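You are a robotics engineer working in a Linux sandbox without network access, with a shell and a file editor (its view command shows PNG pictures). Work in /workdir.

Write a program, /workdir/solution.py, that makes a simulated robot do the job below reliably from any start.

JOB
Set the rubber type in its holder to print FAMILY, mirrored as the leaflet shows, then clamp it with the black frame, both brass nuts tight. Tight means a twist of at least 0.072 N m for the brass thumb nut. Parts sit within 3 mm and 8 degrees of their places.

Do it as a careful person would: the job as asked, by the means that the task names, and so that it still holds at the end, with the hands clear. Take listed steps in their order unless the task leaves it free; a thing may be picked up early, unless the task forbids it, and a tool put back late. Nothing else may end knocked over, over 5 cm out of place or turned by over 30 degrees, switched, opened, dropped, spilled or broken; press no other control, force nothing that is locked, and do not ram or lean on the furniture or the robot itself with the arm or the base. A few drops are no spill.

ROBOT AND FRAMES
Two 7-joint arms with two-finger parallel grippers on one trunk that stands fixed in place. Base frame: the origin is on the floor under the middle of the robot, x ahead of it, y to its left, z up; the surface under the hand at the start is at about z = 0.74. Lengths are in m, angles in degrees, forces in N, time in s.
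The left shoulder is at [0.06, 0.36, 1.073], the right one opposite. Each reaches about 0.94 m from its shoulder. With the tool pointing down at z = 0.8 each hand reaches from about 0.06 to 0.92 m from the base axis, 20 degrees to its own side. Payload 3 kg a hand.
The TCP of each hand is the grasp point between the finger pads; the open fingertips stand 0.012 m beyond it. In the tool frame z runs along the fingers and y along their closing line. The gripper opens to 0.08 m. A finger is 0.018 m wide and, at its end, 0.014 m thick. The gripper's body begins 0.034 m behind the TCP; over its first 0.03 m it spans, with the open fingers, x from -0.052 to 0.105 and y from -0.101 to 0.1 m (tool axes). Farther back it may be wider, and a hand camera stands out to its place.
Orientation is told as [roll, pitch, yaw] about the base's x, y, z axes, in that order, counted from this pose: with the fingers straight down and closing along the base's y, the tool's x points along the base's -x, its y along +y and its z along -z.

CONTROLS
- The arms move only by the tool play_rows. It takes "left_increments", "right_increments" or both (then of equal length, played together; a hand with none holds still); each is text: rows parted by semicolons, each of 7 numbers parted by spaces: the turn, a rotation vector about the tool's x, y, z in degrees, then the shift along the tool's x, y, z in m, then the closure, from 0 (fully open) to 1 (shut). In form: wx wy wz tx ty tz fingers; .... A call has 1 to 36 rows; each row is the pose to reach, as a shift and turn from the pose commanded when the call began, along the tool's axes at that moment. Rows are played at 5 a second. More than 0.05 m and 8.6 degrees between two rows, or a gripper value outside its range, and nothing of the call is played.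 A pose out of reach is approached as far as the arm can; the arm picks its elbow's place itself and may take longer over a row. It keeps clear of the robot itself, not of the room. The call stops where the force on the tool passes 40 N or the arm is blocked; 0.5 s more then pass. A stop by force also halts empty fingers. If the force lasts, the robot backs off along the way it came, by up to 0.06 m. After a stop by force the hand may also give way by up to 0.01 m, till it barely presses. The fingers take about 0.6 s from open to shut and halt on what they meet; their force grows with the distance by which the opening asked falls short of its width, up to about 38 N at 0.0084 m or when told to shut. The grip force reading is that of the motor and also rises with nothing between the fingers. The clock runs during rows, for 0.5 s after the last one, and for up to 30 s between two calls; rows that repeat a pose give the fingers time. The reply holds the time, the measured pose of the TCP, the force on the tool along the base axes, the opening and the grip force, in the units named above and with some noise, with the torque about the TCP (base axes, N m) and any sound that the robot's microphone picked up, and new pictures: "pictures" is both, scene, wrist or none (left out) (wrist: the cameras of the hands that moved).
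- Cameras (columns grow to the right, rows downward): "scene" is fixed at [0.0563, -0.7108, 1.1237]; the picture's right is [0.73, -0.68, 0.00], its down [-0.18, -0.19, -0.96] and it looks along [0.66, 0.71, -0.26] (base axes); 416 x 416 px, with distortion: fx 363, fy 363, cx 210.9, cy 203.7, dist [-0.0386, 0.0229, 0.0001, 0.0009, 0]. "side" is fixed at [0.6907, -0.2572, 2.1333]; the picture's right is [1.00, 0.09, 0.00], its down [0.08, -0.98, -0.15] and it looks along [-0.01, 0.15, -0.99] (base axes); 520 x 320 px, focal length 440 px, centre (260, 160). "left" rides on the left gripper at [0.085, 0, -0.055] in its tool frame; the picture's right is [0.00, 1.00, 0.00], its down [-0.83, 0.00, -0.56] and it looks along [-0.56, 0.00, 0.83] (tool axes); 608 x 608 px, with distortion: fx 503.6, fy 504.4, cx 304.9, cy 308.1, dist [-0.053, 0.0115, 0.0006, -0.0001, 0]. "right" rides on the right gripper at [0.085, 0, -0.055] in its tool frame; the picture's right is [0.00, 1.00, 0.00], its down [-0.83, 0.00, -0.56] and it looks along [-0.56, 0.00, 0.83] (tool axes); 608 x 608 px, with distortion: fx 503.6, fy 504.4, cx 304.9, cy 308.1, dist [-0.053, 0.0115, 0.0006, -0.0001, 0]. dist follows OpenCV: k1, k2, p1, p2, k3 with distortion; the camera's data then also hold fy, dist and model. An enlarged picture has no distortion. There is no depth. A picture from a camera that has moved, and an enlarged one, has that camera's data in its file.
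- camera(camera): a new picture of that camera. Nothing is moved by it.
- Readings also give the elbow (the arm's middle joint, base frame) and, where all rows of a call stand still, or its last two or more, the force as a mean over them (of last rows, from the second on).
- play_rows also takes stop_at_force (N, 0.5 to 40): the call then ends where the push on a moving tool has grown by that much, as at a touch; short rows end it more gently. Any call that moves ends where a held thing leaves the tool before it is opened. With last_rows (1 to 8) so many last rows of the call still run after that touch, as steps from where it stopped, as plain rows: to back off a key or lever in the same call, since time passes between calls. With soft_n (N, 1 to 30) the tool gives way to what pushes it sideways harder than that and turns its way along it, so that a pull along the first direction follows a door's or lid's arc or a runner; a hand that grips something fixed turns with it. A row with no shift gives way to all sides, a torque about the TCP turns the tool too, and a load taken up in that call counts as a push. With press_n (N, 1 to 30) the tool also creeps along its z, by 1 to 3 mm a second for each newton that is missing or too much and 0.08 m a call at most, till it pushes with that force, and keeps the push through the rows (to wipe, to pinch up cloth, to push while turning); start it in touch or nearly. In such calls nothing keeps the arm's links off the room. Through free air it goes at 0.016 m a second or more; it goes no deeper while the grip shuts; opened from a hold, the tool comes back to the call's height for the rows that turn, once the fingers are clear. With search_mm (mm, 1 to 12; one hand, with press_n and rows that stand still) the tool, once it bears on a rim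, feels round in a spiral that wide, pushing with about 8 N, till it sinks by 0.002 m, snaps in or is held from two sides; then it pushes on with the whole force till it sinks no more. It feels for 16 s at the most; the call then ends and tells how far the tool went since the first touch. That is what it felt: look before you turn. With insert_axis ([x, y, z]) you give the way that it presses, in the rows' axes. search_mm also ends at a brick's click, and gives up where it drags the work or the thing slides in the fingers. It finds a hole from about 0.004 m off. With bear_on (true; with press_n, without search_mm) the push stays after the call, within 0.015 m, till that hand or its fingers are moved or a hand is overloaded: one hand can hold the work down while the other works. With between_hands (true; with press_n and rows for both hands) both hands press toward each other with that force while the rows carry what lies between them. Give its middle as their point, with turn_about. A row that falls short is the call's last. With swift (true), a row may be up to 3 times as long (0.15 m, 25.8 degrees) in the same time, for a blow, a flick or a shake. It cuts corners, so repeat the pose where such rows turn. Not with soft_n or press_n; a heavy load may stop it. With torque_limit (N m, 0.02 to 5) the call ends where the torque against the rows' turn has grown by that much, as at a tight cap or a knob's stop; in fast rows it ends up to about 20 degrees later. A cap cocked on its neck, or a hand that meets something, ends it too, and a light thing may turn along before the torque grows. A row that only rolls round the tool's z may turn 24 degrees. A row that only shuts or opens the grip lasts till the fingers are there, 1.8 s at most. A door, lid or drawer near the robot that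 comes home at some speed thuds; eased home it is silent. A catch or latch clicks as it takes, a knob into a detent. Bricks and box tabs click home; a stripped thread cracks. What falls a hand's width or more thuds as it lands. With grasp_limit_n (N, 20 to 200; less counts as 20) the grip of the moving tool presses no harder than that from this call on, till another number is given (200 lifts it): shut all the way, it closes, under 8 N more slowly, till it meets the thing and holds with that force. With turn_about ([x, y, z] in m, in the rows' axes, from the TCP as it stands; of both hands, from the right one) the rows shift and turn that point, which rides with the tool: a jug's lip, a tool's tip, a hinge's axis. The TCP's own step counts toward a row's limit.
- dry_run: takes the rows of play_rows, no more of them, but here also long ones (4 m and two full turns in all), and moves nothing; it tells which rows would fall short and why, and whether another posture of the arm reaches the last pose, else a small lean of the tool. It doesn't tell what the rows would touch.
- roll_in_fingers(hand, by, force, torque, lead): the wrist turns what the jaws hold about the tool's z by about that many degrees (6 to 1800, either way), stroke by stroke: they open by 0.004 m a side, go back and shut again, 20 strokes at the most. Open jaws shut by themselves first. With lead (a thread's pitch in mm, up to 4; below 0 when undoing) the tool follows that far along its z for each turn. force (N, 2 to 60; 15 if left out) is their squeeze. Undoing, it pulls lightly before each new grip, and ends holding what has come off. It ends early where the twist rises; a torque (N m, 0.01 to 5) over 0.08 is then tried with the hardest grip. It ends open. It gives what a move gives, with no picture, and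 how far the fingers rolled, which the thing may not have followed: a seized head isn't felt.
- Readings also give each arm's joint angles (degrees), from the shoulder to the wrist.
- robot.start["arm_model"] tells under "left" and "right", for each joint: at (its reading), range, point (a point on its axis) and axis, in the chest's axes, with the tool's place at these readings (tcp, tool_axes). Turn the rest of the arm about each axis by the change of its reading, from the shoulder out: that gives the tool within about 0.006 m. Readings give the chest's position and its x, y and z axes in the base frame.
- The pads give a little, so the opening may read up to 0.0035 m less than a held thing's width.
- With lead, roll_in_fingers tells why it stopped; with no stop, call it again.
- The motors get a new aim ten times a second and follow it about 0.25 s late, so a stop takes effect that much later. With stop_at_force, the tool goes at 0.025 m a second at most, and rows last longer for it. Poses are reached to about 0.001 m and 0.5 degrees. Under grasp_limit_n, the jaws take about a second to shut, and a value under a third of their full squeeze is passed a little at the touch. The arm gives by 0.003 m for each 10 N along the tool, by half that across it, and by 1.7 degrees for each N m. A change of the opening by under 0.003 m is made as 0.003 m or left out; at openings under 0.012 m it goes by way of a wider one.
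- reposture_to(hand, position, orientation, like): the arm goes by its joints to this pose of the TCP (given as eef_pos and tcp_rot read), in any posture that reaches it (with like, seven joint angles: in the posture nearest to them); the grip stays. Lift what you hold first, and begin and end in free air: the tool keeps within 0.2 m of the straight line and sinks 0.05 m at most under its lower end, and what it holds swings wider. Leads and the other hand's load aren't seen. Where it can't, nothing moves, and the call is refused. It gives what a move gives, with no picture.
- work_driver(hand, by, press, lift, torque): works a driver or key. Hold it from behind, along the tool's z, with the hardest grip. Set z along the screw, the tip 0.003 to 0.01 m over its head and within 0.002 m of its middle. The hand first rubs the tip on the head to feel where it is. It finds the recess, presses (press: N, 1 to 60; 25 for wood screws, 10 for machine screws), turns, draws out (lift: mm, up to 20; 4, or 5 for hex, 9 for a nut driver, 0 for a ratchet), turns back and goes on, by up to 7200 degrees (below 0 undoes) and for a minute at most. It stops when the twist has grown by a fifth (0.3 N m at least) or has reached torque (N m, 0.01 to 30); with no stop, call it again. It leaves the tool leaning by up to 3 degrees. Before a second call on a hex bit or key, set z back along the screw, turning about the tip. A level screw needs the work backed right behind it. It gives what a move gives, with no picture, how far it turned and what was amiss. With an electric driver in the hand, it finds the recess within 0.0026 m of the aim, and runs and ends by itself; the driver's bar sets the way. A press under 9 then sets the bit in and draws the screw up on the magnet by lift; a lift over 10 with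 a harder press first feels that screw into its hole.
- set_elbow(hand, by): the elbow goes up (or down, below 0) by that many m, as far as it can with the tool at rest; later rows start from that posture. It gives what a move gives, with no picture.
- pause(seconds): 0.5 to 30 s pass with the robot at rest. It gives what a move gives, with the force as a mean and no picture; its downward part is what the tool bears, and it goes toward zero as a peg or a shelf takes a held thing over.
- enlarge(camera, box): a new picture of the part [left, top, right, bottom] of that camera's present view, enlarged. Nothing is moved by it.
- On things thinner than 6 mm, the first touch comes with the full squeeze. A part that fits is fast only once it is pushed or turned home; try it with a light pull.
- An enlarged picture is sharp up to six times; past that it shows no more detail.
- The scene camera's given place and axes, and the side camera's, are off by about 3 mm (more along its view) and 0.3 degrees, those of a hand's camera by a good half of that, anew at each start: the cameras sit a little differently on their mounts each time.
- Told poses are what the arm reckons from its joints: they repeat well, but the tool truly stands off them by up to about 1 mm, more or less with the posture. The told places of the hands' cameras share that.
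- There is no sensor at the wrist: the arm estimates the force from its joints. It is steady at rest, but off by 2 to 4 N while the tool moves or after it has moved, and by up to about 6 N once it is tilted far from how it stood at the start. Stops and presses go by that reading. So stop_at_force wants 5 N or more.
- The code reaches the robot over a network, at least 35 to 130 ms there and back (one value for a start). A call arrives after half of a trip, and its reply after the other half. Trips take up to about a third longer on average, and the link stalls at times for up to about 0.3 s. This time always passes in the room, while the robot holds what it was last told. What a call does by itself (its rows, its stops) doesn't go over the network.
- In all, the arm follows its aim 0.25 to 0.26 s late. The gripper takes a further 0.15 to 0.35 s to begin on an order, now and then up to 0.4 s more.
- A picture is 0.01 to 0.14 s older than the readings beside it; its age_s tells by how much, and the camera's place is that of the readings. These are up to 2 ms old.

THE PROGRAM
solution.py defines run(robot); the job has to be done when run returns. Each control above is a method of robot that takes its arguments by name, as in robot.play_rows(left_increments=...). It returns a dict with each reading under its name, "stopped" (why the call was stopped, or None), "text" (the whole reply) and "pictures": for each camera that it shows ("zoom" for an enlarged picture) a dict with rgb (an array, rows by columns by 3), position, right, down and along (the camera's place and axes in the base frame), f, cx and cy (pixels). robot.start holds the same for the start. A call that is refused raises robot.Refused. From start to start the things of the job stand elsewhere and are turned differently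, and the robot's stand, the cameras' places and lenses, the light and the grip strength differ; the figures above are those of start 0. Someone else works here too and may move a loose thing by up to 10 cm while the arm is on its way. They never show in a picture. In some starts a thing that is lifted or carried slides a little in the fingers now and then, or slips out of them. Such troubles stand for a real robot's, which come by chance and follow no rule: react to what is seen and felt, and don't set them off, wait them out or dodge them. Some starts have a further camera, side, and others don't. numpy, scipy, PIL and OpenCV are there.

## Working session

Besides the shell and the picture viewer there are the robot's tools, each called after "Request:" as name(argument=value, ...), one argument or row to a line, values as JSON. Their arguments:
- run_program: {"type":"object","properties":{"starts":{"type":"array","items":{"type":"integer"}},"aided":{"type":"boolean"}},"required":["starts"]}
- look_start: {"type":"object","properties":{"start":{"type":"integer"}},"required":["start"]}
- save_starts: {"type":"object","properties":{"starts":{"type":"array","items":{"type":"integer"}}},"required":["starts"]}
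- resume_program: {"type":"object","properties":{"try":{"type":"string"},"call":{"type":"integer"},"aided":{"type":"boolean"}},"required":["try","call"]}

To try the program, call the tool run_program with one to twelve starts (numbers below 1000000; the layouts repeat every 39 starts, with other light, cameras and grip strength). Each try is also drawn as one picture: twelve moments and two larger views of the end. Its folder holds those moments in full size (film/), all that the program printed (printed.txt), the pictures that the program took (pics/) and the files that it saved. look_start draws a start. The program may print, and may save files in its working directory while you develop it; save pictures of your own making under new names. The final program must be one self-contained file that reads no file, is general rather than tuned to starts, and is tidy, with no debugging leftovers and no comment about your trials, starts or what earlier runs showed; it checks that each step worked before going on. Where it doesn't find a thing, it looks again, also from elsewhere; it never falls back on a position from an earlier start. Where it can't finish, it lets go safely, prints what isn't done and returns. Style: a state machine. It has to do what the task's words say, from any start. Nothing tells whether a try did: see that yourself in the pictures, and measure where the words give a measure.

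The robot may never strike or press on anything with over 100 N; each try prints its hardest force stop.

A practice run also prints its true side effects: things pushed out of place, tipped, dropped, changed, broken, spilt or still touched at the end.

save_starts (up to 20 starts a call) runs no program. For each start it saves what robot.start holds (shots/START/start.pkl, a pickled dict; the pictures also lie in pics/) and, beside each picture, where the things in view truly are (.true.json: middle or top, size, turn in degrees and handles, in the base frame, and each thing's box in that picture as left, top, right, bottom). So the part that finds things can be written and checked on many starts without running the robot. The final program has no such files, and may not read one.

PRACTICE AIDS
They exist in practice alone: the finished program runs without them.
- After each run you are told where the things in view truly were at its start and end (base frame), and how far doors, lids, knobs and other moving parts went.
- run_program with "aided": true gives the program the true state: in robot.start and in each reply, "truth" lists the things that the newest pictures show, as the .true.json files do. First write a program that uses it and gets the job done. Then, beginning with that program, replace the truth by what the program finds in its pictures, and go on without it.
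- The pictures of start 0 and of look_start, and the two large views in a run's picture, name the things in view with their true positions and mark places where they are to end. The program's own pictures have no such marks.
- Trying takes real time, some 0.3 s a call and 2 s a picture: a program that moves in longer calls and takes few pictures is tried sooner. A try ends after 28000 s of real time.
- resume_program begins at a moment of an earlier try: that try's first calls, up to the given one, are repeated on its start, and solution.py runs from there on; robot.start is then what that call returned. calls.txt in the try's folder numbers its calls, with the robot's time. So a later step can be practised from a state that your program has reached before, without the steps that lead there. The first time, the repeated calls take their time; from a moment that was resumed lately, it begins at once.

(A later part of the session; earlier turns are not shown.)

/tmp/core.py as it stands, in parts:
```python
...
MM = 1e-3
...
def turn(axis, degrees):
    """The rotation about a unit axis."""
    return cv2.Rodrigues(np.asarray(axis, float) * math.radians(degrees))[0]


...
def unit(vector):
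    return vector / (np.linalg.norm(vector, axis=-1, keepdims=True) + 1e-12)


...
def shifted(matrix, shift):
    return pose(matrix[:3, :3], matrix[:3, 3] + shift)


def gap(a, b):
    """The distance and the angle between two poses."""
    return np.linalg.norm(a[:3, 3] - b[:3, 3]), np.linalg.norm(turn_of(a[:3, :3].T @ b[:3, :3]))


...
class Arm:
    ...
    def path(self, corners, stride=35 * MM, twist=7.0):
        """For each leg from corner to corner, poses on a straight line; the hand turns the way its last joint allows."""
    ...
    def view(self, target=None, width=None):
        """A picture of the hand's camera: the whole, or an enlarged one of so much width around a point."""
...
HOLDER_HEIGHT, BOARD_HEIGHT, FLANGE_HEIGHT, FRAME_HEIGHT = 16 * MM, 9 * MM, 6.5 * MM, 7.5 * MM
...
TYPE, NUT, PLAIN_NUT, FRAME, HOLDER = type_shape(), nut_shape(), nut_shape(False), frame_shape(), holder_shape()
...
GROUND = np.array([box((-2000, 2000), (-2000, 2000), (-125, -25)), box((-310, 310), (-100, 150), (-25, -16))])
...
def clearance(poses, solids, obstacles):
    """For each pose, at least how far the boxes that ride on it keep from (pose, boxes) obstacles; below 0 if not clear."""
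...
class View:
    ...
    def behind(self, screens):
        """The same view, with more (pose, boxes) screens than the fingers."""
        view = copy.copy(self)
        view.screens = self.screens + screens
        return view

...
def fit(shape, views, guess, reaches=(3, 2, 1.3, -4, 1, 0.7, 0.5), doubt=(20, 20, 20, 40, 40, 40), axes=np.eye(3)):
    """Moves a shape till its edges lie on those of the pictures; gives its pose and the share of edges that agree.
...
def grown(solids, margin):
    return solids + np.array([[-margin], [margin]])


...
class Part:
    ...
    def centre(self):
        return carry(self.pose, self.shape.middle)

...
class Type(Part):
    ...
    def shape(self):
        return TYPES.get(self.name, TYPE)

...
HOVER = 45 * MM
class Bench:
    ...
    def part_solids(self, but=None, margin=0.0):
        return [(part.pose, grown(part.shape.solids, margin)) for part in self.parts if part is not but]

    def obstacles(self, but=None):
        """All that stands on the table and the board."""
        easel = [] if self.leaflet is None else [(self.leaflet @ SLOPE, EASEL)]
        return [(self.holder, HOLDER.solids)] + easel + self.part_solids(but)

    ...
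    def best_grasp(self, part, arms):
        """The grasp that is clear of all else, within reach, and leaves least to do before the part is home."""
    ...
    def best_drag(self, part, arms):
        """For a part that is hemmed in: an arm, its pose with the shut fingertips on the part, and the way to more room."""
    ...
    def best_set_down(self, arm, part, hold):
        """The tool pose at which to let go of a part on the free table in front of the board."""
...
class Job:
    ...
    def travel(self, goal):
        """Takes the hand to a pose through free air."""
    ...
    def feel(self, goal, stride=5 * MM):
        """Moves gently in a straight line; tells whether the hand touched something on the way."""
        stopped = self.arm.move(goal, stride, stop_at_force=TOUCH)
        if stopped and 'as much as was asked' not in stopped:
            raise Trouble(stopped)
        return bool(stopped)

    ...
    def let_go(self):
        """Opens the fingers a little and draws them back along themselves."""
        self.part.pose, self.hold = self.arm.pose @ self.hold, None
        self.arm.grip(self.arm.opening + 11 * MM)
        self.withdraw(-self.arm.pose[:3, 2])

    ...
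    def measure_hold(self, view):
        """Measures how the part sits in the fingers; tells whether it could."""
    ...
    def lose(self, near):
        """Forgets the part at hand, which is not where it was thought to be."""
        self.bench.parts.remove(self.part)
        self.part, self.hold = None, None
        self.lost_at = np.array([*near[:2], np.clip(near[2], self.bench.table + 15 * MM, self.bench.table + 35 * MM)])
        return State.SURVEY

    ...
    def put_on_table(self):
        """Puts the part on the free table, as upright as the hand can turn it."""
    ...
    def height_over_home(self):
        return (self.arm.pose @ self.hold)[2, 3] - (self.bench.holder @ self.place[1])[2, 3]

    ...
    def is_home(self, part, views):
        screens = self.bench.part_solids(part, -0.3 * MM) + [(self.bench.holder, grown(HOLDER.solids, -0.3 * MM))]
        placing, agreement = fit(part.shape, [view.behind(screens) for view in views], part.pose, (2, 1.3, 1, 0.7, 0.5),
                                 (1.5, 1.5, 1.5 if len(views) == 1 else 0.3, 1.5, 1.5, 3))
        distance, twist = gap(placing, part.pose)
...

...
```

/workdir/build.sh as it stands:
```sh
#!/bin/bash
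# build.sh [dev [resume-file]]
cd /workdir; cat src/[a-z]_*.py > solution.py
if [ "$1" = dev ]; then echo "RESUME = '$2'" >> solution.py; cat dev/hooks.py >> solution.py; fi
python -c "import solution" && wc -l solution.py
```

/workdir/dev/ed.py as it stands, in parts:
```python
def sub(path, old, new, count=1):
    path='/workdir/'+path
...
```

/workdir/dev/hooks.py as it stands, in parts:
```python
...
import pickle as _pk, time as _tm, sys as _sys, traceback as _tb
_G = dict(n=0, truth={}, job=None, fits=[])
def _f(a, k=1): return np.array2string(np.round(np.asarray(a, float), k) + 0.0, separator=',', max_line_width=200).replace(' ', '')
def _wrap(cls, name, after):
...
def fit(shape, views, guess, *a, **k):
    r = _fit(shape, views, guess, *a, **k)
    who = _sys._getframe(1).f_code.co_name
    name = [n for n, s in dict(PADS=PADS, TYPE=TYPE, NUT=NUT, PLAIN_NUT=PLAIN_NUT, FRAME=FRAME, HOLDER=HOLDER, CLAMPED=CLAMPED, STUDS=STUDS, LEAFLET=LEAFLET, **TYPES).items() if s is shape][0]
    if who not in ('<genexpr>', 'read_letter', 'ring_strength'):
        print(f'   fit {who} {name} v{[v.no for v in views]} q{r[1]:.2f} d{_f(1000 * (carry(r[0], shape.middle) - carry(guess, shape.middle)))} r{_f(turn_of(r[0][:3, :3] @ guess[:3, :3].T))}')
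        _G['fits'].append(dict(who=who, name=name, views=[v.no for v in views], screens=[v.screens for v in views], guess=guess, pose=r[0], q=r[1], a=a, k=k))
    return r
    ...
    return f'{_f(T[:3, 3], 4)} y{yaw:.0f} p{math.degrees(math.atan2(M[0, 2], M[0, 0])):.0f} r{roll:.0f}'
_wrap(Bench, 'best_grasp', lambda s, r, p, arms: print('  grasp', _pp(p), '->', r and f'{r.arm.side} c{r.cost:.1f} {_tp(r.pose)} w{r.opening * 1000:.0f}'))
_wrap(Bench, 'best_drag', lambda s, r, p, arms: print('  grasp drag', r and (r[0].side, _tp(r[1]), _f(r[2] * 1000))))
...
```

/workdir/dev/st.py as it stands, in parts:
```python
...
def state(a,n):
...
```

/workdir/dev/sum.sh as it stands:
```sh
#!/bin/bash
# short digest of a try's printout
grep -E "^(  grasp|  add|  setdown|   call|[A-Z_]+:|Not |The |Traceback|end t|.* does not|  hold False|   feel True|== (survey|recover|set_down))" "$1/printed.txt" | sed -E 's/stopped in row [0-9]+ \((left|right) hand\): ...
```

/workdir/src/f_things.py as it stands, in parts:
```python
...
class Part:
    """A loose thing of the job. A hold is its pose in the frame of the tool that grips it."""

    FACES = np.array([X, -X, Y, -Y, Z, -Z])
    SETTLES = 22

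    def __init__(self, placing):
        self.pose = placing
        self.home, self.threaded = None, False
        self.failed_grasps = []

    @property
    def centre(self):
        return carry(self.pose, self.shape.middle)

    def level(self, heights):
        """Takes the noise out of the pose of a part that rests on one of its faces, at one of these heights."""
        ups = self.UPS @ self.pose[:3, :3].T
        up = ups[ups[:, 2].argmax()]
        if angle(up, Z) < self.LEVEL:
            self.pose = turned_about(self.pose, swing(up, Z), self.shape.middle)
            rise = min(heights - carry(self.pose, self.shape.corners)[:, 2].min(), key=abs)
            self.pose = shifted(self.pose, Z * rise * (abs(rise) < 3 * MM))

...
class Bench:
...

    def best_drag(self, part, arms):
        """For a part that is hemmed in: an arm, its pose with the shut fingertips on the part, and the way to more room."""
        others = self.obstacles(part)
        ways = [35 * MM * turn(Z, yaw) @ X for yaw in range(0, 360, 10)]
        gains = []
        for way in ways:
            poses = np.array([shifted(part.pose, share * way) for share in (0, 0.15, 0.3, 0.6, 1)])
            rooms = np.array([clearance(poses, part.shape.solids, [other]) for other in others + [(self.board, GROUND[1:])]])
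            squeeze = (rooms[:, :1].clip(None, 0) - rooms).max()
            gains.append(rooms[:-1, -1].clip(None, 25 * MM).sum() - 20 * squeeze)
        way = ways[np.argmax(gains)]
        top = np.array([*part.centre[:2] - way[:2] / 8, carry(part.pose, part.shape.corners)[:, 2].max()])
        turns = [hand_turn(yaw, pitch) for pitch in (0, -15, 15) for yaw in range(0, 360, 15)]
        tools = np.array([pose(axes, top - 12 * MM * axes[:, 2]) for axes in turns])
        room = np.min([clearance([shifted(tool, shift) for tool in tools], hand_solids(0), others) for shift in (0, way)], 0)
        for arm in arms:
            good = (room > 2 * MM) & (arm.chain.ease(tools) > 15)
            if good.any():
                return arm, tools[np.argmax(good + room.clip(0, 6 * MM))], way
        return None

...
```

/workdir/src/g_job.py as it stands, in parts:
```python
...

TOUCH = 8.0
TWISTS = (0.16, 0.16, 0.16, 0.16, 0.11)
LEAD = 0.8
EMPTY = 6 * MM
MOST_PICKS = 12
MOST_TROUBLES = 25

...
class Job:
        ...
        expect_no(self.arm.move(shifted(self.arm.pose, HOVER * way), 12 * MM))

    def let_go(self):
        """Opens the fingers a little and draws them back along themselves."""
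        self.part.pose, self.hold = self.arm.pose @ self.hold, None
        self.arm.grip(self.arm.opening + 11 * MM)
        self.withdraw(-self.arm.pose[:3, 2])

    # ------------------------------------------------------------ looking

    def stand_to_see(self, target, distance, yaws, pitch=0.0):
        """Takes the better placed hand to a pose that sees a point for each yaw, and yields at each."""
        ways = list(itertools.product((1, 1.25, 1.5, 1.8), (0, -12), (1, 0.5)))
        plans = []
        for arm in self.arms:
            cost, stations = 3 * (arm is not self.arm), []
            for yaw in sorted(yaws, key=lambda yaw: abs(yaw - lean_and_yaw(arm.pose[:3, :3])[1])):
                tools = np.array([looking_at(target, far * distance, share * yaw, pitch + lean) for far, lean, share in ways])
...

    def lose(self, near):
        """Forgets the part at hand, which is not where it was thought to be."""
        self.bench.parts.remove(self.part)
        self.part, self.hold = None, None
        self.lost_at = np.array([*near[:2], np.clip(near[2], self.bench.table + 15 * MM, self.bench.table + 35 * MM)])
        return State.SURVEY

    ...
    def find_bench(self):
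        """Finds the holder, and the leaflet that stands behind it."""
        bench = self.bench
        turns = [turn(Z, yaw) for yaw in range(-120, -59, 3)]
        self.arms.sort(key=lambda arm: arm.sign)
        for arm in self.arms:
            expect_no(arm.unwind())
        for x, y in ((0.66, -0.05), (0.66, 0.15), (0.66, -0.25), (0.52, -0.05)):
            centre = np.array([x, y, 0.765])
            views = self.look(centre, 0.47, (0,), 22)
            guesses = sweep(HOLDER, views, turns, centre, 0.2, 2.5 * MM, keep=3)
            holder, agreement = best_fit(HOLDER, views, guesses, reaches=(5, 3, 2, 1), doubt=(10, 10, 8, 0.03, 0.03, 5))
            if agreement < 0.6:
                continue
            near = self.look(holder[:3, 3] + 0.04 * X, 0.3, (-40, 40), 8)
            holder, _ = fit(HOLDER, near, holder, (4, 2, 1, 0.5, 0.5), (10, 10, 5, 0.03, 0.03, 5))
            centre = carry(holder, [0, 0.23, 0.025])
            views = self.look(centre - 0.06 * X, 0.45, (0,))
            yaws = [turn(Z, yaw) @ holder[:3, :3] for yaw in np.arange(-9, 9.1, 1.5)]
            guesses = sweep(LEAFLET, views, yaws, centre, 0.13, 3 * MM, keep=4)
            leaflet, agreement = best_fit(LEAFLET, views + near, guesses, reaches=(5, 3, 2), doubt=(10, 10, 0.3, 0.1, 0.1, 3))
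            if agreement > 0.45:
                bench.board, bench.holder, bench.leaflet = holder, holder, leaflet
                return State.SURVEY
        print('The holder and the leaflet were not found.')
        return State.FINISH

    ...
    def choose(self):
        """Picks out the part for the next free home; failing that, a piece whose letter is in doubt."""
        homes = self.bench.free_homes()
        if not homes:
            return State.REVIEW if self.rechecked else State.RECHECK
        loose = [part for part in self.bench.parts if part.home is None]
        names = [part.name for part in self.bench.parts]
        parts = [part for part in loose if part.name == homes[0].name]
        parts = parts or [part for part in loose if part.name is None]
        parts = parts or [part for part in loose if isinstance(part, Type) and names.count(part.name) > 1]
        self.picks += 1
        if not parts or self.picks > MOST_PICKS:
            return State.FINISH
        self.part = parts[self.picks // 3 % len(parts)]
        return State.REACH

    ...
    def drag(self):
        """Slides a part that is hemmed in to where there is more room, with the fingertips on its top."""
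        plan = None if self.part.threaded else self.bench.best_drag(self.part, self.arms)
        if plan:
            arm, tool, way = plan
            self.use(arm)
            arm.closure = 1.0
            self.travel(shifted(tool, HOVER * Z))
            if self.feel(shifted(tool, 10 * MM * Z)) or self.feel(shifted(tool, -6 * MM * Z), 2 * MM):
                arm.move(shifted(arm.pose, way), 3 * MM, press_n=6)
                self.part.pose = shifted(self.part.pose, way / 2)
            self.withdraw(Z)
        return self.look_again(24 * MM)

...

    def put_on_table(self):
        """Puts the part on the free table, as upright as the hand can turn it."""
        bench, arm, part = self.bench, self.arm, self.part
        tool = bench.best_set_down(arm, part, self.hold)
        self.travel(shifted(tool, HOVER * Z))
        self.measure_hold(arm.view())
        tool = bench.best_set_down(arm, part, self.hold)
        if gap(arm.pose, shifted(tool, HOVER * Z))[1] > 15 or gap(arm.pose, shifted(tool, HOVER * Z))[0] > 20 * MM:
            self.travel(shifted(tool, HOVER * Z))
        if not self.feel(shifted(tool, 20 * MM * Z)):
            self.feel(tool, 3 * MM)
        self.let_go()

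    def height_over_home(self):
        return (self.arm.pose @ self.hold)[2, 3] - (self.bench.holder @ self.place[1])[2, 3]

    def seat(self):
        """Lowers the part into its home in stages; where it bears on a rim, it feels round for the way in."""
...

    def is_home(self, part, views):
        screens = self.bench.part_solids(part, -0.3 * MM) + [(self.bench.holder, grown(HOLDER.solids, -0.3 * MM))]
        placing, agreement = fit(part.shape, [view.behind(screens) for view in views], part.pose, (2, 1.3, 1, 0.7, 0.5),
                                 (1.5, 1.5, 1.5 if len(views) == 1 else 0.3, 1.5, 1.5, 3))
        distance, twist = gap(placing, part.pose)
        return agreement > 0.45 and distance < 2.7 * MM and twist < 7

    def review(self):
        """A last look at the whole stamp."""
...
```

Request:
run_program(
  starts=[1],
)

```text
start 1: the program ran to its end; ended at 1032 s after 366 calls; force stops 0; side effects: none; picture: runs/021_start1/film.png
truly, at the start (base frame, m): rubber type f middle [0.757, 0.251, 0.765], turned 174.0 degrees; rubber type a middle [0.584, -0.233, 0.765], turned 70.0 degrees; rubber type m middle [0.533, 0.234, 0.765], turned -3.0 degrees; rubber type i middle [0.798, 0.12, 0.751], turned -18.0 degrees; rubber type l middle [0.584, 0.26, 0.765], turned -135.0 degrees; rubber type y middle [0.801, 0.081, 0.751], turned -3.0 degrees; black clamp frame middle [0.72, 0.03, 0.753], turned -90.0 degrees; brass thumb nut middle [0.792, 0.18, 0.745], turned 20.0 degrees; brass thumb nut middle [0.679, -0.208, 0.754], turned -155.0 degrees; metal type holder middle [0.615, 0.03, 0.764], turned -90.0 degrees; rubber type board middle [0.64, 0.03, 0.748], turned -90.0 degrees
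truly, at the end (base frame, m): rubber type f middle [0.614, -0.035, 0.774], turned -90.0 degrees; rubber type a middle [0.614, -0.01, 0.774], turned -90.0 degrees; rubber type m middle [0.615, 0.016, 0.774], turned -90.0 degrees; rubber type i middle [0.615, 0.043, 0.774], turned -90.0 degrees; rubber type l middle [0.614, 0.069, 0.774], turned -90.0 degrees; rubber type y middle [0.614, 0.095, 0.774], turned -90.0 degrees; black clamp frame middle [0.614, 0.029, 0.769], turned -90.0 degrees; brass thumb nut middle [0.614, 0.141, 0.778], turned 75.0 degrees; brass thumb nut middle [0.614, -0.083, 0.778], turned -65.0 degrees; foam sticker o middle [0.59, -0.605, 0.754], turned -90.0 degrees; foam sticker n middle [0.668, -0.605, 0.754], turned -90.0 degrees; red foam heart middle [0.587, -0.539, 0.754], turned -90.0 degrees; foam sticker c middle [0.668, -0.539, 0.754], turned -90.0 degrees; foam sticker f middle [0.59, -0.473, 0.754], turned -90.0 degrees; blue foam flower middle [0.746, -0.605, 0.755], turned -90.0 degrees; foam sticker p middle [0.668, -0.473, 0.754], turned -90.0 degrees
 left c7.5 [0.6157,-0.0831,0.7868] y-80 p0 r0 w31
   fit reach NUT v[91] q0.94 d[-0.8,0.9,-0.1] r[0.,0.,0.1]
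   feel False err[0.8,-0.3,0.9] rot[-0.13,-0.02,0.08] F[0.3, 0.0, 1.0]
   feel False err[0.2,-0.5,0.5] rot[-0.13,-0.02,0.08] F[0.8, 0.9, 1.8]
== screw t1007 call358 cpu107
   call roll_in_fingers  -> the twist at the wrist rose to the torque asked for 1.0 [0.6155,-0.0817,0.7872] open 0.032 F [0.8, 0.0, 0.8] T [0.01, -0.05, -0.01]
== confirm t1021 call360 cpu107
   fit best_fit CLAMPED v[92] q0.66 d[-0.2,0.2,-0.7] r[0.,0.,0.]
   fit best_fit CLAMPED v[92] q0.67 d[-0.1,-0.4,-0.6] r[0.,0.,-0.1]
   fit best_fit CLAMPED v[92] q0.74 d[0.,0.3,-2.] r[0.,0.,0.2]
   fit best_fit CLAMPED v[92] q0.65 d[-0.2,-0.3,-0.6] r[0.,0.,0.]
   fit best_fit CLAMPED v[92] q0.62 d[-0.1,0.,-0.7] r[0.,0.,-0.1]
   fit best_fit CLAMPED v[92] q0.61 d[-0.1,0.,-0.6] r[0.,0.,-0.1]
   fit best_fit CLAMPED v[92] q0.60 d[-0.1,0.,-0.7] r[0.,0.,-0.1]
   best measure_holder v[92] q0.74 at [0.6153,0.0278,0.7628]
   fit measure_holder STUDS v[92] q0.00 d[0.,0.,0.] r[0.,0.,0.]
   fit is_home NUT v[92] q0.86 d[-0.5,0.3,-0.6] r[-0.6,-0.2,0.4]
nut is in its place.
== choose t1021 call361 cpu107
== review t1021 call361 cpu107
   fit best_fit CLAMPED v[93, 94] q0.74 d[-0.1,0.3,-0.1] r[0.,0.,0.]
   fit best_fit CLAMPED v[93, 94] q0.73 d[0.,-0.6,-0.3] r[0.,0.,0.]
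   fit best_fit CLAMPED v[93, 94] q0.74 d[-0.1,0.8,-0.2] r[0.,0.,0.]
   fit best_fit CLAMPED v[93, 94] q0.73 d[-0.1,0.,-0.1] r[0.,0.,0.]
   fit best_fit CLAMPED v[93, 94] q0.72 d[-0.1,0.1,-0.2] r[0.,0.,0.]
   fit best_fit CLAMPED v[93, 94] q0.72 d[-0.1,-0.3,-0.1] r[0.,0.,0.]
   fit best_fit CLAMPED v[93, 94] q0.72 d[-0.1,0.8,-0.1] r[0.,0.,0.]
   best measure_holder v[93, 94] q0.74 at [0.6153,0.028,0.7626]
   fit measure_holder STUDS v[93, 94] q0.00 d[0.,0.,0.] r[0.,0.,0.]
   fit is_home FRAME v[93, 94] q0.92 d[0.,0.2,0.] r[-0.2,0.8,-0.1]
   fit is_home M v[93, 94] q0.66 d[0.4,0.1,0.1] r[-0.7,-0.7,-0.5]
   fit is_home A v[93, 94] q0.71 d[0.1,-0.1,0.1] r[-2.,-0.5,-1.4]
   fit is_home NUT v[93, 94] q0.81 d[-0.5,0.4,0.] r[-0.5,-1.2,-0.5]
   fit is_home L v[93, 94] q0.67 d[0.3,0.8,0.1] r[0.1,-0.5,0.3]
   fit is_home F v[93, 94] q0.69 d[-0.1,0.2,0.] r[-1.1,-0.6,-0.9]
   fit is_home I v[93, 94] q0.67 d[0.5,0.5,0.1] r[-0.7,0.,0.1]
   fit is_home Y v[93, 94] q0.68 d[0.2,1.4,0.1] r[0.5,-0.4,0.]
   fit is_home NUT v[93, 94] q0.82 d[0.7,0.5,0.] r[0.6,-1.,0.2]
== finish t1027 call365 cpu108
The type is set and clamped.
end t 1031.8 views 94 troubles 1
```

```bash
cd /workdir; dev/sum.sh runs/021_start1 170
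```

```text
   call reposture_to  -> None  [0.5802,-0.6375,0.9302] open 0.08 F [0.1, -0.1, -0.9]
   call reposture_to  -> None  [0.5817,0.6387,0.9287] open 0.08 F [-0.4, 0.0, -0.1]
== survey t21 call10 cpu5
  add frame [0.7211,0.0291,0.7526] tilt0 yaw90
  add M [0.534,0.2336,0.7644] tilt0 yaw-3
  add None [0.8016,0.0805,0.7508] tilt90 yaw-30
  add A [0.5835,-0.231,0.7644] tilt0 yaw69
  add nut [0.6794,-0.2061,0.7543] tilt0 yaw7
  add nut [0.7936,0.1794,0.7453] tilt0 yaw-6
  add L [0.5838,0.2594,0.7644] tilt0 yaw-135
  add F [0.7578,0.2505,0.7644] tilt0 yaw174
  add None [0.7991,0.1189,0.7508] tilt90 yaw34
  grasp F [0.7578,0.2505,0.7644] tilt0 yaw174 -> left c0.1 [0.7578,0.2505,0.7712] y-6 p12 r0 w36
  grasp A [0.5835,-0.231,0.7644] tilt0 yaw69 -> right c0.4 [0.5835,-0.231,0.7712] y69 p12 r0 w36
   call reposture_to  -> None  [0.5819,0.6398,0.929] open 0.0347 F [1.0, -0.1, -0.1]
  grasp M [0.534,0.2336,0.7644] tilt0 yaw-3 -> right c0.0 [0.534,0.2336,0.7696] y177 p0 r0 w36
  grasp None [0.8016,0.0805,0.7508] tilt90 yaw-30 -> None
  grasp drag ('left', '[0.8008,0.0851,0.7733] y-15 p-15 r0', '[-17.5,-30.3,0.]')
   feel True err[2.4,0.6,7.6] F[0.4, 0.5, 0.7]
  add None [0.7876,0.0562,0.7508] tilt90 yaw23
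  grasp None [0.7991,0.1189,0.7508] tilt90 yaw34 -> None
  grasp drag ('left', '[0.7974,0.1148,0.7733] y-0 p-15 r0', '[-12.,32.9,0.]')
   feel True err[0.7,-0.3,7.7] F[0.5, 1.5, 0.4]
  add None [0.7906,0.1467,0.7508] tilt90 yaw53
  grasp None [0.7906,0.1467,0.7508] tilt90 yaw53 -> None
  grasp drag ('left', '[0.7906,0.1511,0.7737] y-0 p0 r0', '[0.,-35.,0.]')
   feel True err[0.4,0.2,5.4] F[0.3, -0.2, 1.0]
  add None [0.7915,0.1133,0.7508] tilt90 yaw3
  grasp None [0.7915,0.1133,0.7508] tilt90 yaw3 -> None
  grasp drag ('left', '[0.7922,0.109,0.7737] y-0 p0 r0', '[-6.1,34.5,0.]')
   feel True err[1.2,-0.5,5.3] F[1.0, 0.3, 0.7]
  add None [0.7881,0.1446,0.7508] tilt90 yaw54
  grasp None [0.7881,0.1446,0.7508] tilt90 yaw54 -> None
  grasp drag ('left', '[0.7881,0.1489,0.7737] y-0 p0 r0', '[0.,-35.,0.]')
   feel True err[0.7,-0.5,5.5] F[-0.3, -0.3, 0.3]
  add None [0.7904,0.1104,0.7508] tilt90 yaw8
  grasp None [0.7876,0.0562,0.7508] tilt90 yaw23 -> left c13.1 [0.7914,0.0573,0.7548] y16 p-9 r0 w36
   call play_rows  -> the held thing left the tool  [0.7897,0.0572,0.7996] open 0.0 F [0.9, 2.0, 0.0]
LIFT: the held thing left the tool
== recover t343 call159 cpu75
== survey t345 call161 cpu75
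  add None [0.8007,0.0303,0.7508] tilt90 yaw25
  grasp None [0.7904,0.1104,0.7508] tilt90 yaw8 -> left c13.3 [0.794,0.1092,0.7548] y-10 p-9 r0 w41
== set_down t369 call175 cpu81
  setdown [0.4367,0.0185,0.7551] y135 p-9 r0 tilt 90
  setdown [0.433,0.0216,0.7559] y135 p-9 r0 tilt 90
  add I [0.4391,0.0157,0.7508] tilt90 yaw-160
  grasp I [0.4391,0.0157,0.7508] tilt90 yaw-160 -> right c8.3 [0.4331,0.0212,0.7568] y138 p46 r0 w36
== set_down t419 call194 cpu85
  setdown [0.4393,0.0131,0.7673] y90 p-27 r0 tilt 17
  setdown [0.4394,0.0134,0.7671] y90 p-27 r0 tilt 17
   call reposture_to  -> None  [0.58,-0.6381,0.9298] open 0.08 F [-0.1, 0.2, -1.8]
  add I [0.4383,0.0074,0.7554] tilt0 yaw90
  grasp I [0.4383,0.0074,0.7554] tilt0 yaw90 -> right c0.0 [0.4383,0.0074,0.7606] y90 p0 r0 w36
  grasp L [0.5838,0.2594,0.7644] tilt0 yaw-135 -> right c0.0 [0.5838,0.2594,0.7708] y45 p-9 r0 w36
  grasp None [0.8007,0.0303,0.7508] tilt90 yaw25 -> right c13.7 [0.8006,0.0292,0.7558] y-0 p-18 r0 w39
== set_down t505 call242 cpu91
  setdown [0.4393,0.0159,0.7553] y15 p-18 r0 tilt 90
  setdown [0.4405,0.0162,0.755] y15 p-18 r0 tilt 90
  add Y [0.4406,0.0158,0.7508] tilt90 yaw-131
  grasp Y [0.4406,0.0158,0.7508] tilt90 yaw-131 -> left c7.6 [0.4388,0.0223,0.7568] y-75 p-27 r0 w36
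== set_down t540 call259 cpu96
  setdown [0.4393,0.0195,0.7657] y90 p46 r0 tilt 17
  setdown [0.4393,0.0201,0.7656] y90 p46 r0 tilt 15
  add Y [0.4392,0.0221,0.7554] tilt0 yaw-90
  grasp Y [0.4392,0.0221,0.7554] tilt0 yaw-90 -> left c0.0 [0.4392,0.0221,0.7606] y-90 p0 r0 w36
  grasp frame [0.7211,0.0291,0.7526] tilt0 yaw90 -> left c0.5 [0.721,0.0691,0.7622] y-90 p-0 r0 w60
  grasp nut [0.6794,-0.2061,0.7543] tilt0 yaw7 -> right c0.3 [0.6794,-0.2061,0.7623] y-68 p0 r0 w31
   feel True err[0.,-0.5,1.9] F[-0.1, -1.6, 0.9]
   call roll_in_fingers  -> None 1040.0 [0.615,-0.0808,0.7884] open 0.033 F [0.6, -0.5, 0.3]
   call roll_in_fingers  -> None 890.0 [0.6149,-0.0809,0.7859] open 0.032 F [-0.6, -0.6, 1.1]
   call roll_in_fingers  -> TIGHT 249.0 [0.6136,-0.0806,0.7855] open 0.032 F [0.2, -0.5, 0.3]
  grasp nut [0.7936,0.1794,0.7453] tilt0 yaw-6 -> left c6.3 [0.7924,0.1794,0.7552] y-0 p-9 r0 w31
== set_down t807 call326 cpu103
  setdown [0.4393,0.0169,0.755] y-90 p-9 r0 tilt 0
  setdown [0.436,0.0159,0.7557] y-0 p-10 r0 tilt 0
  add nut [0.4396,0.0157,0.7453] tilt0 yaw16
  grasp nut [0.4396,0.0157,0.7453] tilt0 yaw16 -> left c0.0 [0.4396,0.0157,0.7533] y-110 p0 r0 w31
   feel True err[0.2,0.1,0.8] F[2.1, 1.2, 0.6]
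   call roll_in_fingers  -> None 1120.0 [0.6149,0.1417,0.7894] open 0.032 F [0.7, 0.8, 1.0]
   call roll_in_fingers  -> None 900.0 [0.6151,0.1414,0.7876] open 0.032 F [0.5, 0.5, 0.7]
   call roll_in_fingers  -> TIGHT 149.0 [0.6149,0.1408,0.7874] open 0.032 F [1.5, 0.2, 1.3]
  grasp nut [0.6157,-0.0831,0.7788] tilt0 yaw30 -> left c7.5 [0.6157,-0.0831,0.7868] y-80 p0 r0 w31
   call roll_in_fingers  -> TIGHT 1.0 [0.6155,-0.0817,0.7872] open 0.032 F [0.8, 0.0, 0.8]
The type is set and clamped.
end t 1031.8 views 94 troubles 1
```

View /workdir/runs/021_start1/film.png

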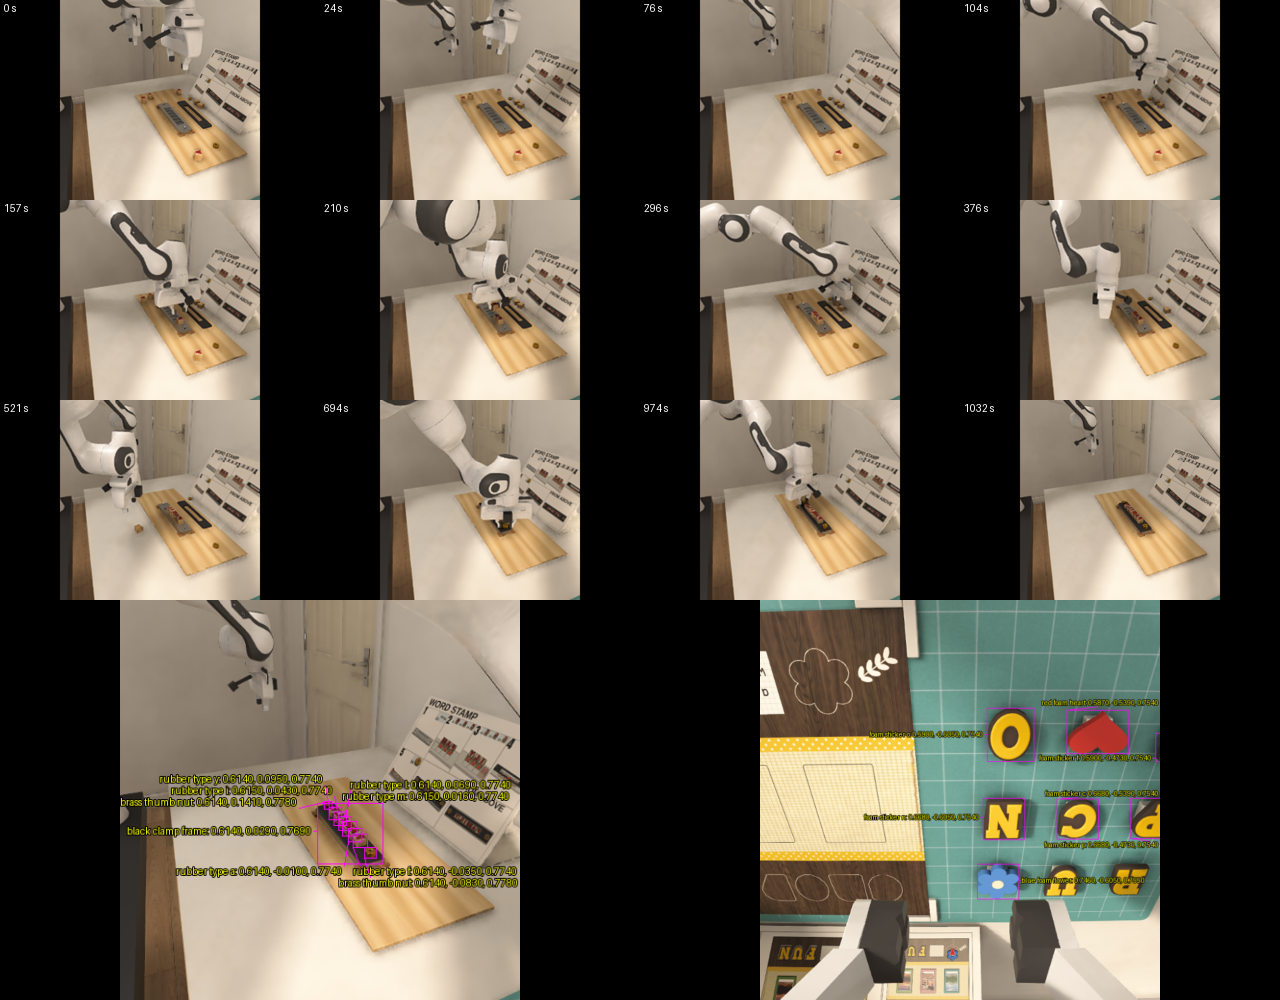

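```bash
cd /workdir; grep -n -B14 -A12 "LIFT: the held" runs/021_start1/printed.txt | cut -c1-190; ls runs/021_start1 | head -30; cat dev/vw.py dev/st.py
```

```text
calls.txt
film
film.png
fits.pkl
pics
printed.txt
s000.pkl
s010.pkl
s059.pkl
s063.pkl
s065.pkl
s067.pkl
s073.pkl
s074.pkl
s080.pkl
s082.pkl
s084.pkl
s090.pkl
s091.pkl
s096.pkl
s098.pkl
s100.pkl
s106.pkl
s107.pkl
s117.pkl
s126.pkl
s135.pkl
s144.pkl
s153.pkl
s157.pkl
"""vw.py run v1 v2 ... : views with the fits drawn"""
from data import *
def view(run,no):
    d=pickle.load(open(f'{run}/v{no:03d}.pkl','rb')); pic=dict(d); pic['rgb']=cv2.imdecode(d['png'],1)
    v=View(pic,types.SimpleNamespace(mount=d['mount'],opening=d['opening'])); v.no=no; v.side=d['side']; return v
SH=dict(PADS=PADS,TYPE=TYPE,NUT=NUT,PLAIN_NUT=PLAIN_NUT,FRAME=FRAME,HOLDER=HOLDER,CLAMPED=CLAMPED,STUDS=STUDS,LEAFLET=LEAFLET,**TYPES)
def rdir(a): return glob.glob(f'/workdir/runs/{a.split(":")[0].zfill(3)}_*start{a.split(":")[1]}*')[0] if ':' in a else a
if __name__=='__main__':
    run=rdir(sys.argv[1]); F=pickle.load(open(run+'/fits.pkl','rb')); ims=[]
    for no in map(int,sys.argv[2:]):
        v=view(run,no); im=img(v)
        for f in F:
            if no in f['views']:
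                v.screens=f['screens'][f['views'].index(no)]
                P,_,w=v.outline(SH[f['name']],f['pose'])
                for u in v.project(P[v.shows(P)]): cv2.circle(im,tuple((u*16).astype(int)),16,(0,255,0),-1,cv2.LINE_AA,4)
        ims.append(draw(v,[],im,text=str(no)))
    mont(ims,'/tmp/m.png',min(len(ims),3) if len(ims)!=4 else 2)
from vw import *
def state(a,n):
    S=pickle.load(open(f'{rdir(a)}/s{n:03d}.pkl','rb')); B=Bench(); B.__dict__.update(S['bench']); parts=[]
    for kind,d in S['bench']['parts']:
        p=getattr(core,kind)(*([None,None] if kind=='Type' else [None])); p.__dict__.update(d); p.home=HOMES[d['home'].index(True)] if True in d['home'] else None; parts.append(p)
    B.parts=parts; arms=[Arm(types.SimpleNamespace(start=S['start']),x[0]) for x in S['arms']]
    return S,B,arms
```

```bash
cd /workdir; grep -n -B14 -A12 "LIFT: the held" runs/021_start1/printed.txt | cut -c1-190; grep -n -c "" runs/021_start1/printed.txt; grep -n "LIFT" runs/021_start1/printed.txt; sed -n '/== reach t3[23]/,/== survey t345/p' runs/021_start1/printed.txt | cut -c1-200
```

```text
829
379:LIFT: stopped in row 5 (left hand): the held thing left the tool; the commanded pose is now the measured one
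== reach t330 call153 cpu75
  grasp None [0.7876,0.0562,0.7508] tilt90 yaw23 -> left c13.1 [0.7914,0.0573,0.7548] y16 p-9 r0 w36
   fit reach TYPE v[47] q0.86 d[-1.,-0.1,-0.3] r[0.,0.1,-0.1]
   feel False err[-0.1,0.7,-0.4] rot[0.06,-0.31,0.27] F[0.1, 1.6, 0.0]
   feel False err[-0.6,0.1,0.3] rot[0.04,-0.21,0.27] F[0.4, 0.6, -0.1]
== lift t340 call157 cpu75
   call play_rows  -> stopped in row 5 (left hand): the held thing left the tool; the commanded pose is now the measured one  [0.7897,0.0572,0.7996] open 0.0 F [0.9, 2.0, 0.0] T [-0.23, -0.02, -0.1]
LIFT: stopped in row 5 (left hand): the held thing left the tool; the commanded pose is now the measured one
== recover t343 call159 cpu75
== survey t345 call161 cpu75
```

```bash
cd /workdir/dev; python vw.py 21:1 37 38 47 50; sed -n 155,162p ../runs/021_start1/calls.txt | cut -c1-220
```

```text
155 336.2 s enlarge
156 337.8 s play_rows
157 339.8 s play_rows
158 341.1 s play_rows
159 342.7 s play_rows
160 343.8 s play_rows
161 345.4 s play_rows
162 347.4 s play_rows
```

View /tmp/m.png

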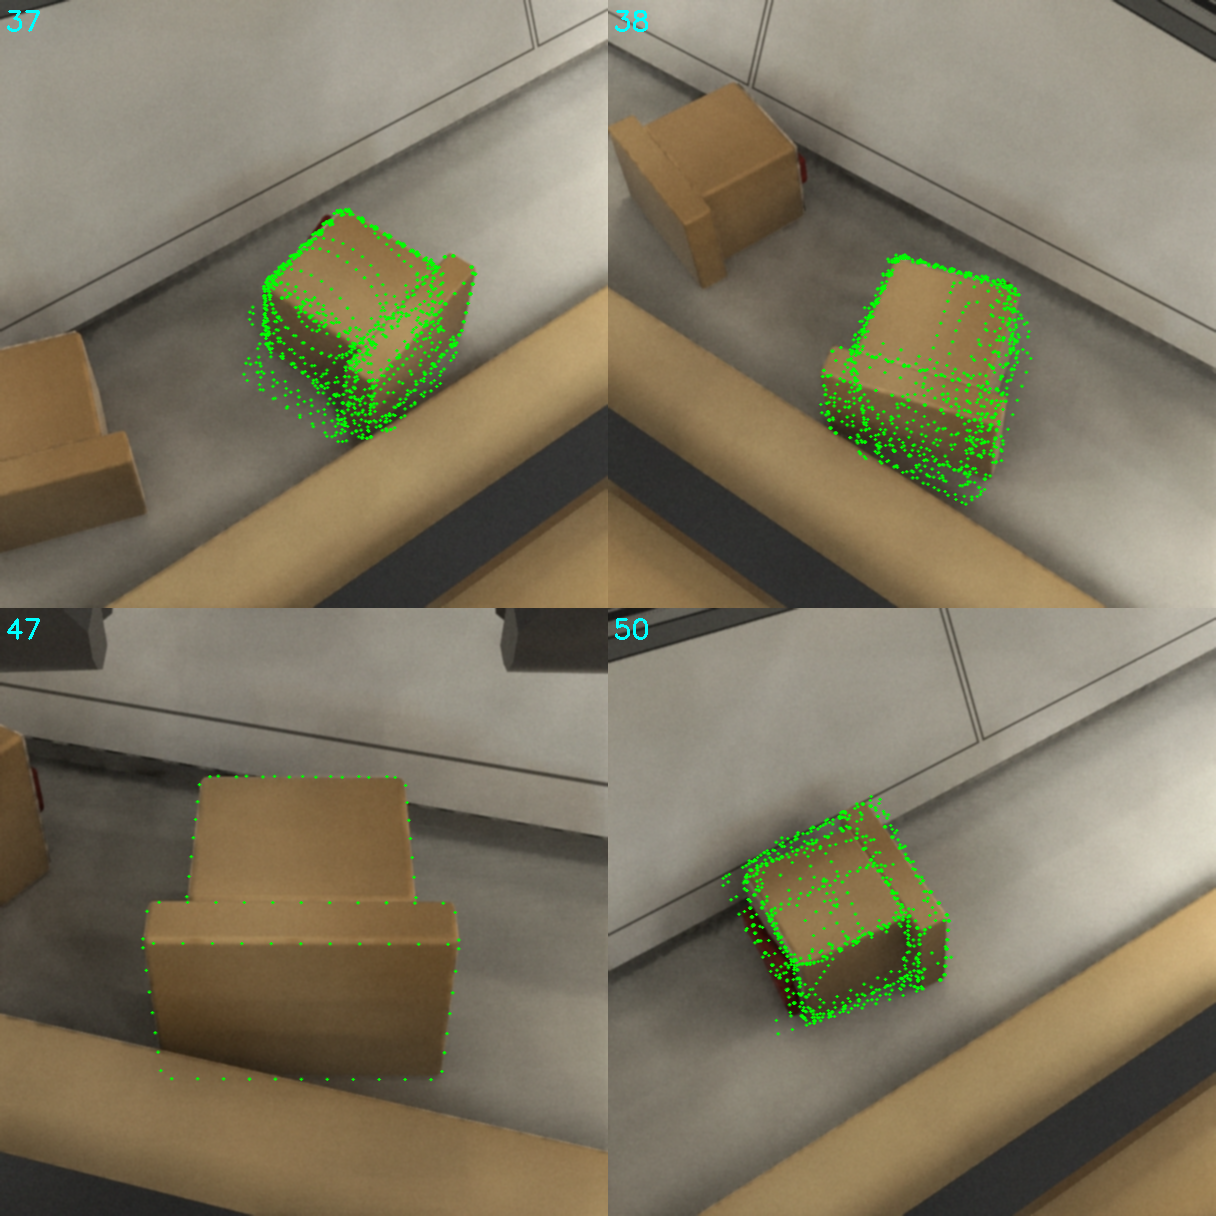

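```bash
cd /workdir/dev; cat ed.py; cat > /tmp/e1.py <<'EOF'
from ed import *
sub(g, "self.part = parts[self.picks // 3 % len(parts)]", "self.part = parts[0]")
sub(f, """        ways = [35 * MM * turn(Z, yaw) @ X for yaw in range(0, 360, 10)]
""", """        ways = [length * MM * turn(Z, yaw) @ X for length in (25, 45, 70) for yaw in range(0, 360, 10)]
""")
sub(f, """            poses = np.array([shifted(part.pose, share * way) for share in (0, 0.15, 0.3, 0.6, 1)])
""", """            poses = np.array([shifted(part.pose, share * way) for share in np.linspace(0, 1, 9)])
""")
sub(f, """            gains.append(rooms[:-1, -1].clip(None, 25 * MM).sum() - 20 * squeeze)
""", """            gains.append(rooms[:-1, -1].clip(None, 45 * MM).sum() - 10 * squeeze - np.linalg.norm(way) / 10)
""")
sub(f, "part.centre[:2] - way[:2] / 8,", "part.centre[:2] - 4 * MM * unit(way[:2]),")
sub(g, """                self.part.pose = shifted(self.part.pose, way / 2)
""", """                self.part.pose = shifted(self.part.pose, 0.8 * way)
""")
# tidy
sub(f, '''    """A loose thing of the job. A hold is its pose in the frame of the tool that grips it."""

    FACES = np.array([X, -X, Y, -Y, Z, -Z])
    SETTLES = 22
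''', '''    """A loose thing of the job. A hold is its pose in the frame of the tool that grips it.

    FACES    directions of the faces that the pads can lie on
    UPS      directions that point up when it rests on something level
    LEVEL    a tilt under so many degrees is taken for noise
    SETTLES  let go within so many degrees of a way of resting, it drops into that
    DEPTH    so many mm higher than its grip point it can still be gripped well
    ASKEW    so many degrees from its final turn it may be put down for a new grip
    STAGES   the heights in mm over its home by which it is lowered
    SEATED   under this height in mm it is in its home or, for a nut, on the thread
    """

    FACES = np.array([X, -X, Y, -Y, Z, -Z])
    SETTLES = 22
''')
put = '''    def put_on_table(self):
        """Puts the part on the free table, as upright as the hand can turn it."""
        bench, arm, part = self.bench, self.arm, self.part
        tool = bench.best_set_down(arm, part, self.hold)
        self.travel(shifted(tool, HOVER * Z))
        self.measure_hold(arm.view())
        tool = bench.best_set_down(arm, part, self.hold)
        if gap(arm.pose, shifted(tool, HOVER * Z))[1] > 15 or gap(arm.pose, shifted(tool, HOVER * Z))[0] > 20 * MM:
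            self.travel(shifted(tool, HOVER * Z))
        if not self.feel(shifted(tool, 20 * MM * Z)):
            self.feel(tool, 3 * MM)
        self.let_go()

'''
height = '''    def height_over_home(self):
        return (self.arm.pose @ self.hold)[2, 3] - (self.bench.holder @ self.place[1])[2, 3]

'''
home = '''    def is_home(self, part, views):
        screens = self.bench.part_solids(part, -0.3 * MM) + [(self.bench.holder, grown(HOLDER.solids, -0.3 * MM))]
        placing, agreement = fit(part.shape, [view.behind(screens) for view in views], part.pose, (2, 1.3, 1, 0.7, 0.5),
                                 (1.5, 1.5, 1.5 if len(views) == 1 else 0.3, 1.5, 1.5, 3))
        distance, twist = gap(placing, part.pose)
        return agreement > 0.45 and distance < 2.7 * MM and twist < 7

'''
sub(g, put, ''); sub(g, height, ''); sub(g, home, '')
put = put.replace('''        if gap(arm.pose, shifted(tool, HOVER * Z))[1] > 15 or gap(arm.pose, shifted(tool, HOVER * Z))[0] > 20 * MM:
''', '''        distance, twist = gap(arm.pose, shifted(tool, HOVER * Z))
        if distance > 20 * MM or twist > 15:
''')
sub(g, "    # ------------------------------------------------------------ looking\n", put + height + "    # ------------------------------------------------------------ looking\n")
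home = home.replace('views):\n', 'views):\n        """Whether pictures show the part where its home is."""\n', 1)
sub(g, "    def lose(self, near):", home + "    def lose(self, near):")
sub(g, '''TOUCH = 8.0
TWISTS = (0.16, 0.16, 0.16, 0.16, 0.11)
LEAD = 0.8
EMPTY = 6 * MM
MOST_PICKS = 12
''', '''TABLE = 0.74  # about; the true height is measured
TOUCH = 8.0  # N that count as a touch
TWISTS = (0.16, 0.16, 0.16, 0.16, 0.11)  # N m asked for in each run of strokes on a nut; tight is 0.072
LEAD = 0.8  # mm for each turn of a nut
EMPTY = 6 * MM  # fingers that close further hold nothing
MOST_PICKS = 15  # for one home
''')
sub(g, "centre = np.array([x, y, 0.765])", "centre = np.array([x, y, TABLE + BOARD_HEIGHT + HOLDER_HEIGHT])")
sub(h, "_G = dict(n=0,", """import builtins as _bi
def print(*a):
    with open('log.txt', 'a') as _o: _bi.print(*a, file=_o)
    if _sys._getframe(1).f_code.co_name in ('run', 'review', 'survey', 'find_bench'): _bi.print(*a)
_G = dict(n=0,""")
sub(h, "('<genexpr>', 'read_letter', 'ring_strength')", "('<genexpr>', 'best_fit', 'read_letter', 'ring_strength')")
EOF
python /tmp/e1.py 2>&1 || (cp /tmp/e1.py ./e1.py; python e1.py; rm e1.py); sed -i 's#"$1/printed.txt"#$(ls $1/log.txt 2>/dev/null || echo $1/printed.txt)#' sum.sh; cd ..; ./build.sh dev; head -20 dev/data.py
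```

```text
def sub(path, old, new, count=1):
    path='/workdir/'+path
    s = open(path).read(); assert old in s, (path, old); open(path, 'w').write(s.replace(old, new, count))
a='src/a_geom.py'; b='src/b_arm.py'; c='src/c_shapes.py'; d='src/d_vision.py'; e='src/e_parts.py'; f='src/f_things.py'; g='src/g_job.py'; h='dev/hooks.py'
Traceback (most recent call last):
  File "/tmp/e1.py", line 1, in <module>
    from ed import *
ModuleNotFoundError: No module named 'ed'
1702 solution.py
import sys,pickle,glob,cv2,numpy as np,time,types
sys.path.insert(0,'/workdir/dev')
from mont import mont
src=''.join(open(f).read() for f in sorted(glob.glob('/workdir/src/[a-z]_*.py')))
open('/tmp/core.py','w').write(src); sys.path.insert(0,'/tmp')
import core
from core import *
def runs():
    out={}
    for f in sorted(glob.glob('/workdir/runs/0*_start*/log.pkl')):
        if 9<=int(f.split("/")[-2][:3])<=10: out[int(f.split('start')[-1].split('/')[0])]=f
    return out
def load(n): return pickle.load(open(runs()[n],'rb'))
def mk(d,mounts=None):
    pic=dict(d); pic['rgb']=cv2.imdecode(d['png'],1)
    arm=types.SimpleNamespace(told_mount=d['told_mount'],mount=(mounts or {}).get(d['side'],MOUNT),opening=d['opening'])
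    v=View(pic,arm); v.side=d['side']; return v
def img(v): return np.clip(np.exp(v.log)-12,0,255).astype(np.uint8)[...,::-1].copy()
def draw(v,items,im=None,rot=True,text=None):
    im=img(v) if im is None else im
```

```bash
cd /workdir/dev; cat > /tmp/t.py <<'EOF'
import sys; sys.path.insert(0,'/workdir/dev')
from st import *
for n in (107,117,126,135):
    S,B,arms=state('21:1',n); p=B.parts[S['part']]; t=time.time(); r=B.best_drag(p,arms)
    print(n,S['state'],p.centre.round(3), r and (r[0].side,(r[2]*1000).round()), round(time.time()-t,1))
    p.pose=shifted(p.pose,r[2]); g=B.best_grasp(p,arms); print('   then', g and round(g.cost,1))
EOF
python /tmp/t.py
```

```text
107 drag [0.802 0.081 0.751] ('left', array([ -0., -45.,   0.])) 0.2
   then None
117 drag [0.799 0.119 0.751] ('left', array([-12.,  22.,   0.])) 0.2
   then None
126 drag [0.791 0.147 0.751] ('left', array([ -0., -25.,   0.])) 0.2
   then 13.4
135 drag [0.791 0.113 0.751] ('left', array([-4., 25.,  0.])) 0.2
   then None
```

```bash
cd /workdir/dev; cat > e1.py <<'EOF'
from ed import *
s=open('/workdir/'+f).read()
i=s.index('    def best_drag'); j=s.index('        top = np.array([*part.centre[:2]')
new='''    def way_to_room(self, part, arms):
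        """The level shift that takes a part past its neighbours to where it can best be gripped."""
        start, others = part.pose, self.obstacles(part) + [(self.board, GROUND[1:])]
        ways = []
        for length, yaw in itertools.product((20, 45, 70), range(0, 360, 10)):
            way = length * MM * turn(Z, yaw) @ X
            poses = np.array([shifted(start, share * way) for share in np.linspace(0, 1, 9)])
            rooms = np.array([clearance(poses, part.shape.solids, [other]) for other in others]) / MM
            squeeze = (rooms[:, :1].clip(None, 0) - rooms).max()
            ways.append((squeeze + length / 100 - rooms[:-1, -1].clip(None, 40).sum() / 20, way))
        costs = []
        for cost, way in sorted(ways, key=lambda entry: entry[0])[:20]:
            part.pose = shifted(start, way)
            grasp = self.best_grasp(part, arms)
            costs.append((cost + (grasp.cost / 4 if grasp else 12), way))
        part.pose = start
        return min(costs, key=lambda entry: entry[0])[1]

    def best_drag(self, part, arms):
        """For a part that is hemmed in: an arm, its pose with the shut fingertips on the part, and the way to more room."""
        way, others = self.way_to_room(part, arms), self.obstacles(part)
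'''
open('/workdir/'+f,'w').write(s[:i]+new+s[j:])
sub(h, "_wrap(Bench, 'best_grasp', lambda s, r, p, arms: print(", "_wrap(Bench, 'best_grasp', lambda s, r, p, arms: _sys._getframe(2).f_code.co_name == 'reach' and print(")
EOF
python e1.py; python /tmp/t.py
```

```text
107 drag [0.802 0.081 0.751] ('left', array([-15., -42.,   0.])) 7.6
   then 12.0
117 drag [0.799 0.119 0.751] ('left', array([-13.,  15.,   0.])) 5.5
   then 13.6
126 drag [0.791 0.147 0.751] ('left', array([ -3., -20.,   0.])) 5.8
   then 13.1
135 drag [0.791 0.113 0.751] ('left', array([-3., 20.,  0.])) 5.8
   then 15.0
```

```bash
cd /workdir; ./build.sh dev
```

```text
1712 solution.py
```

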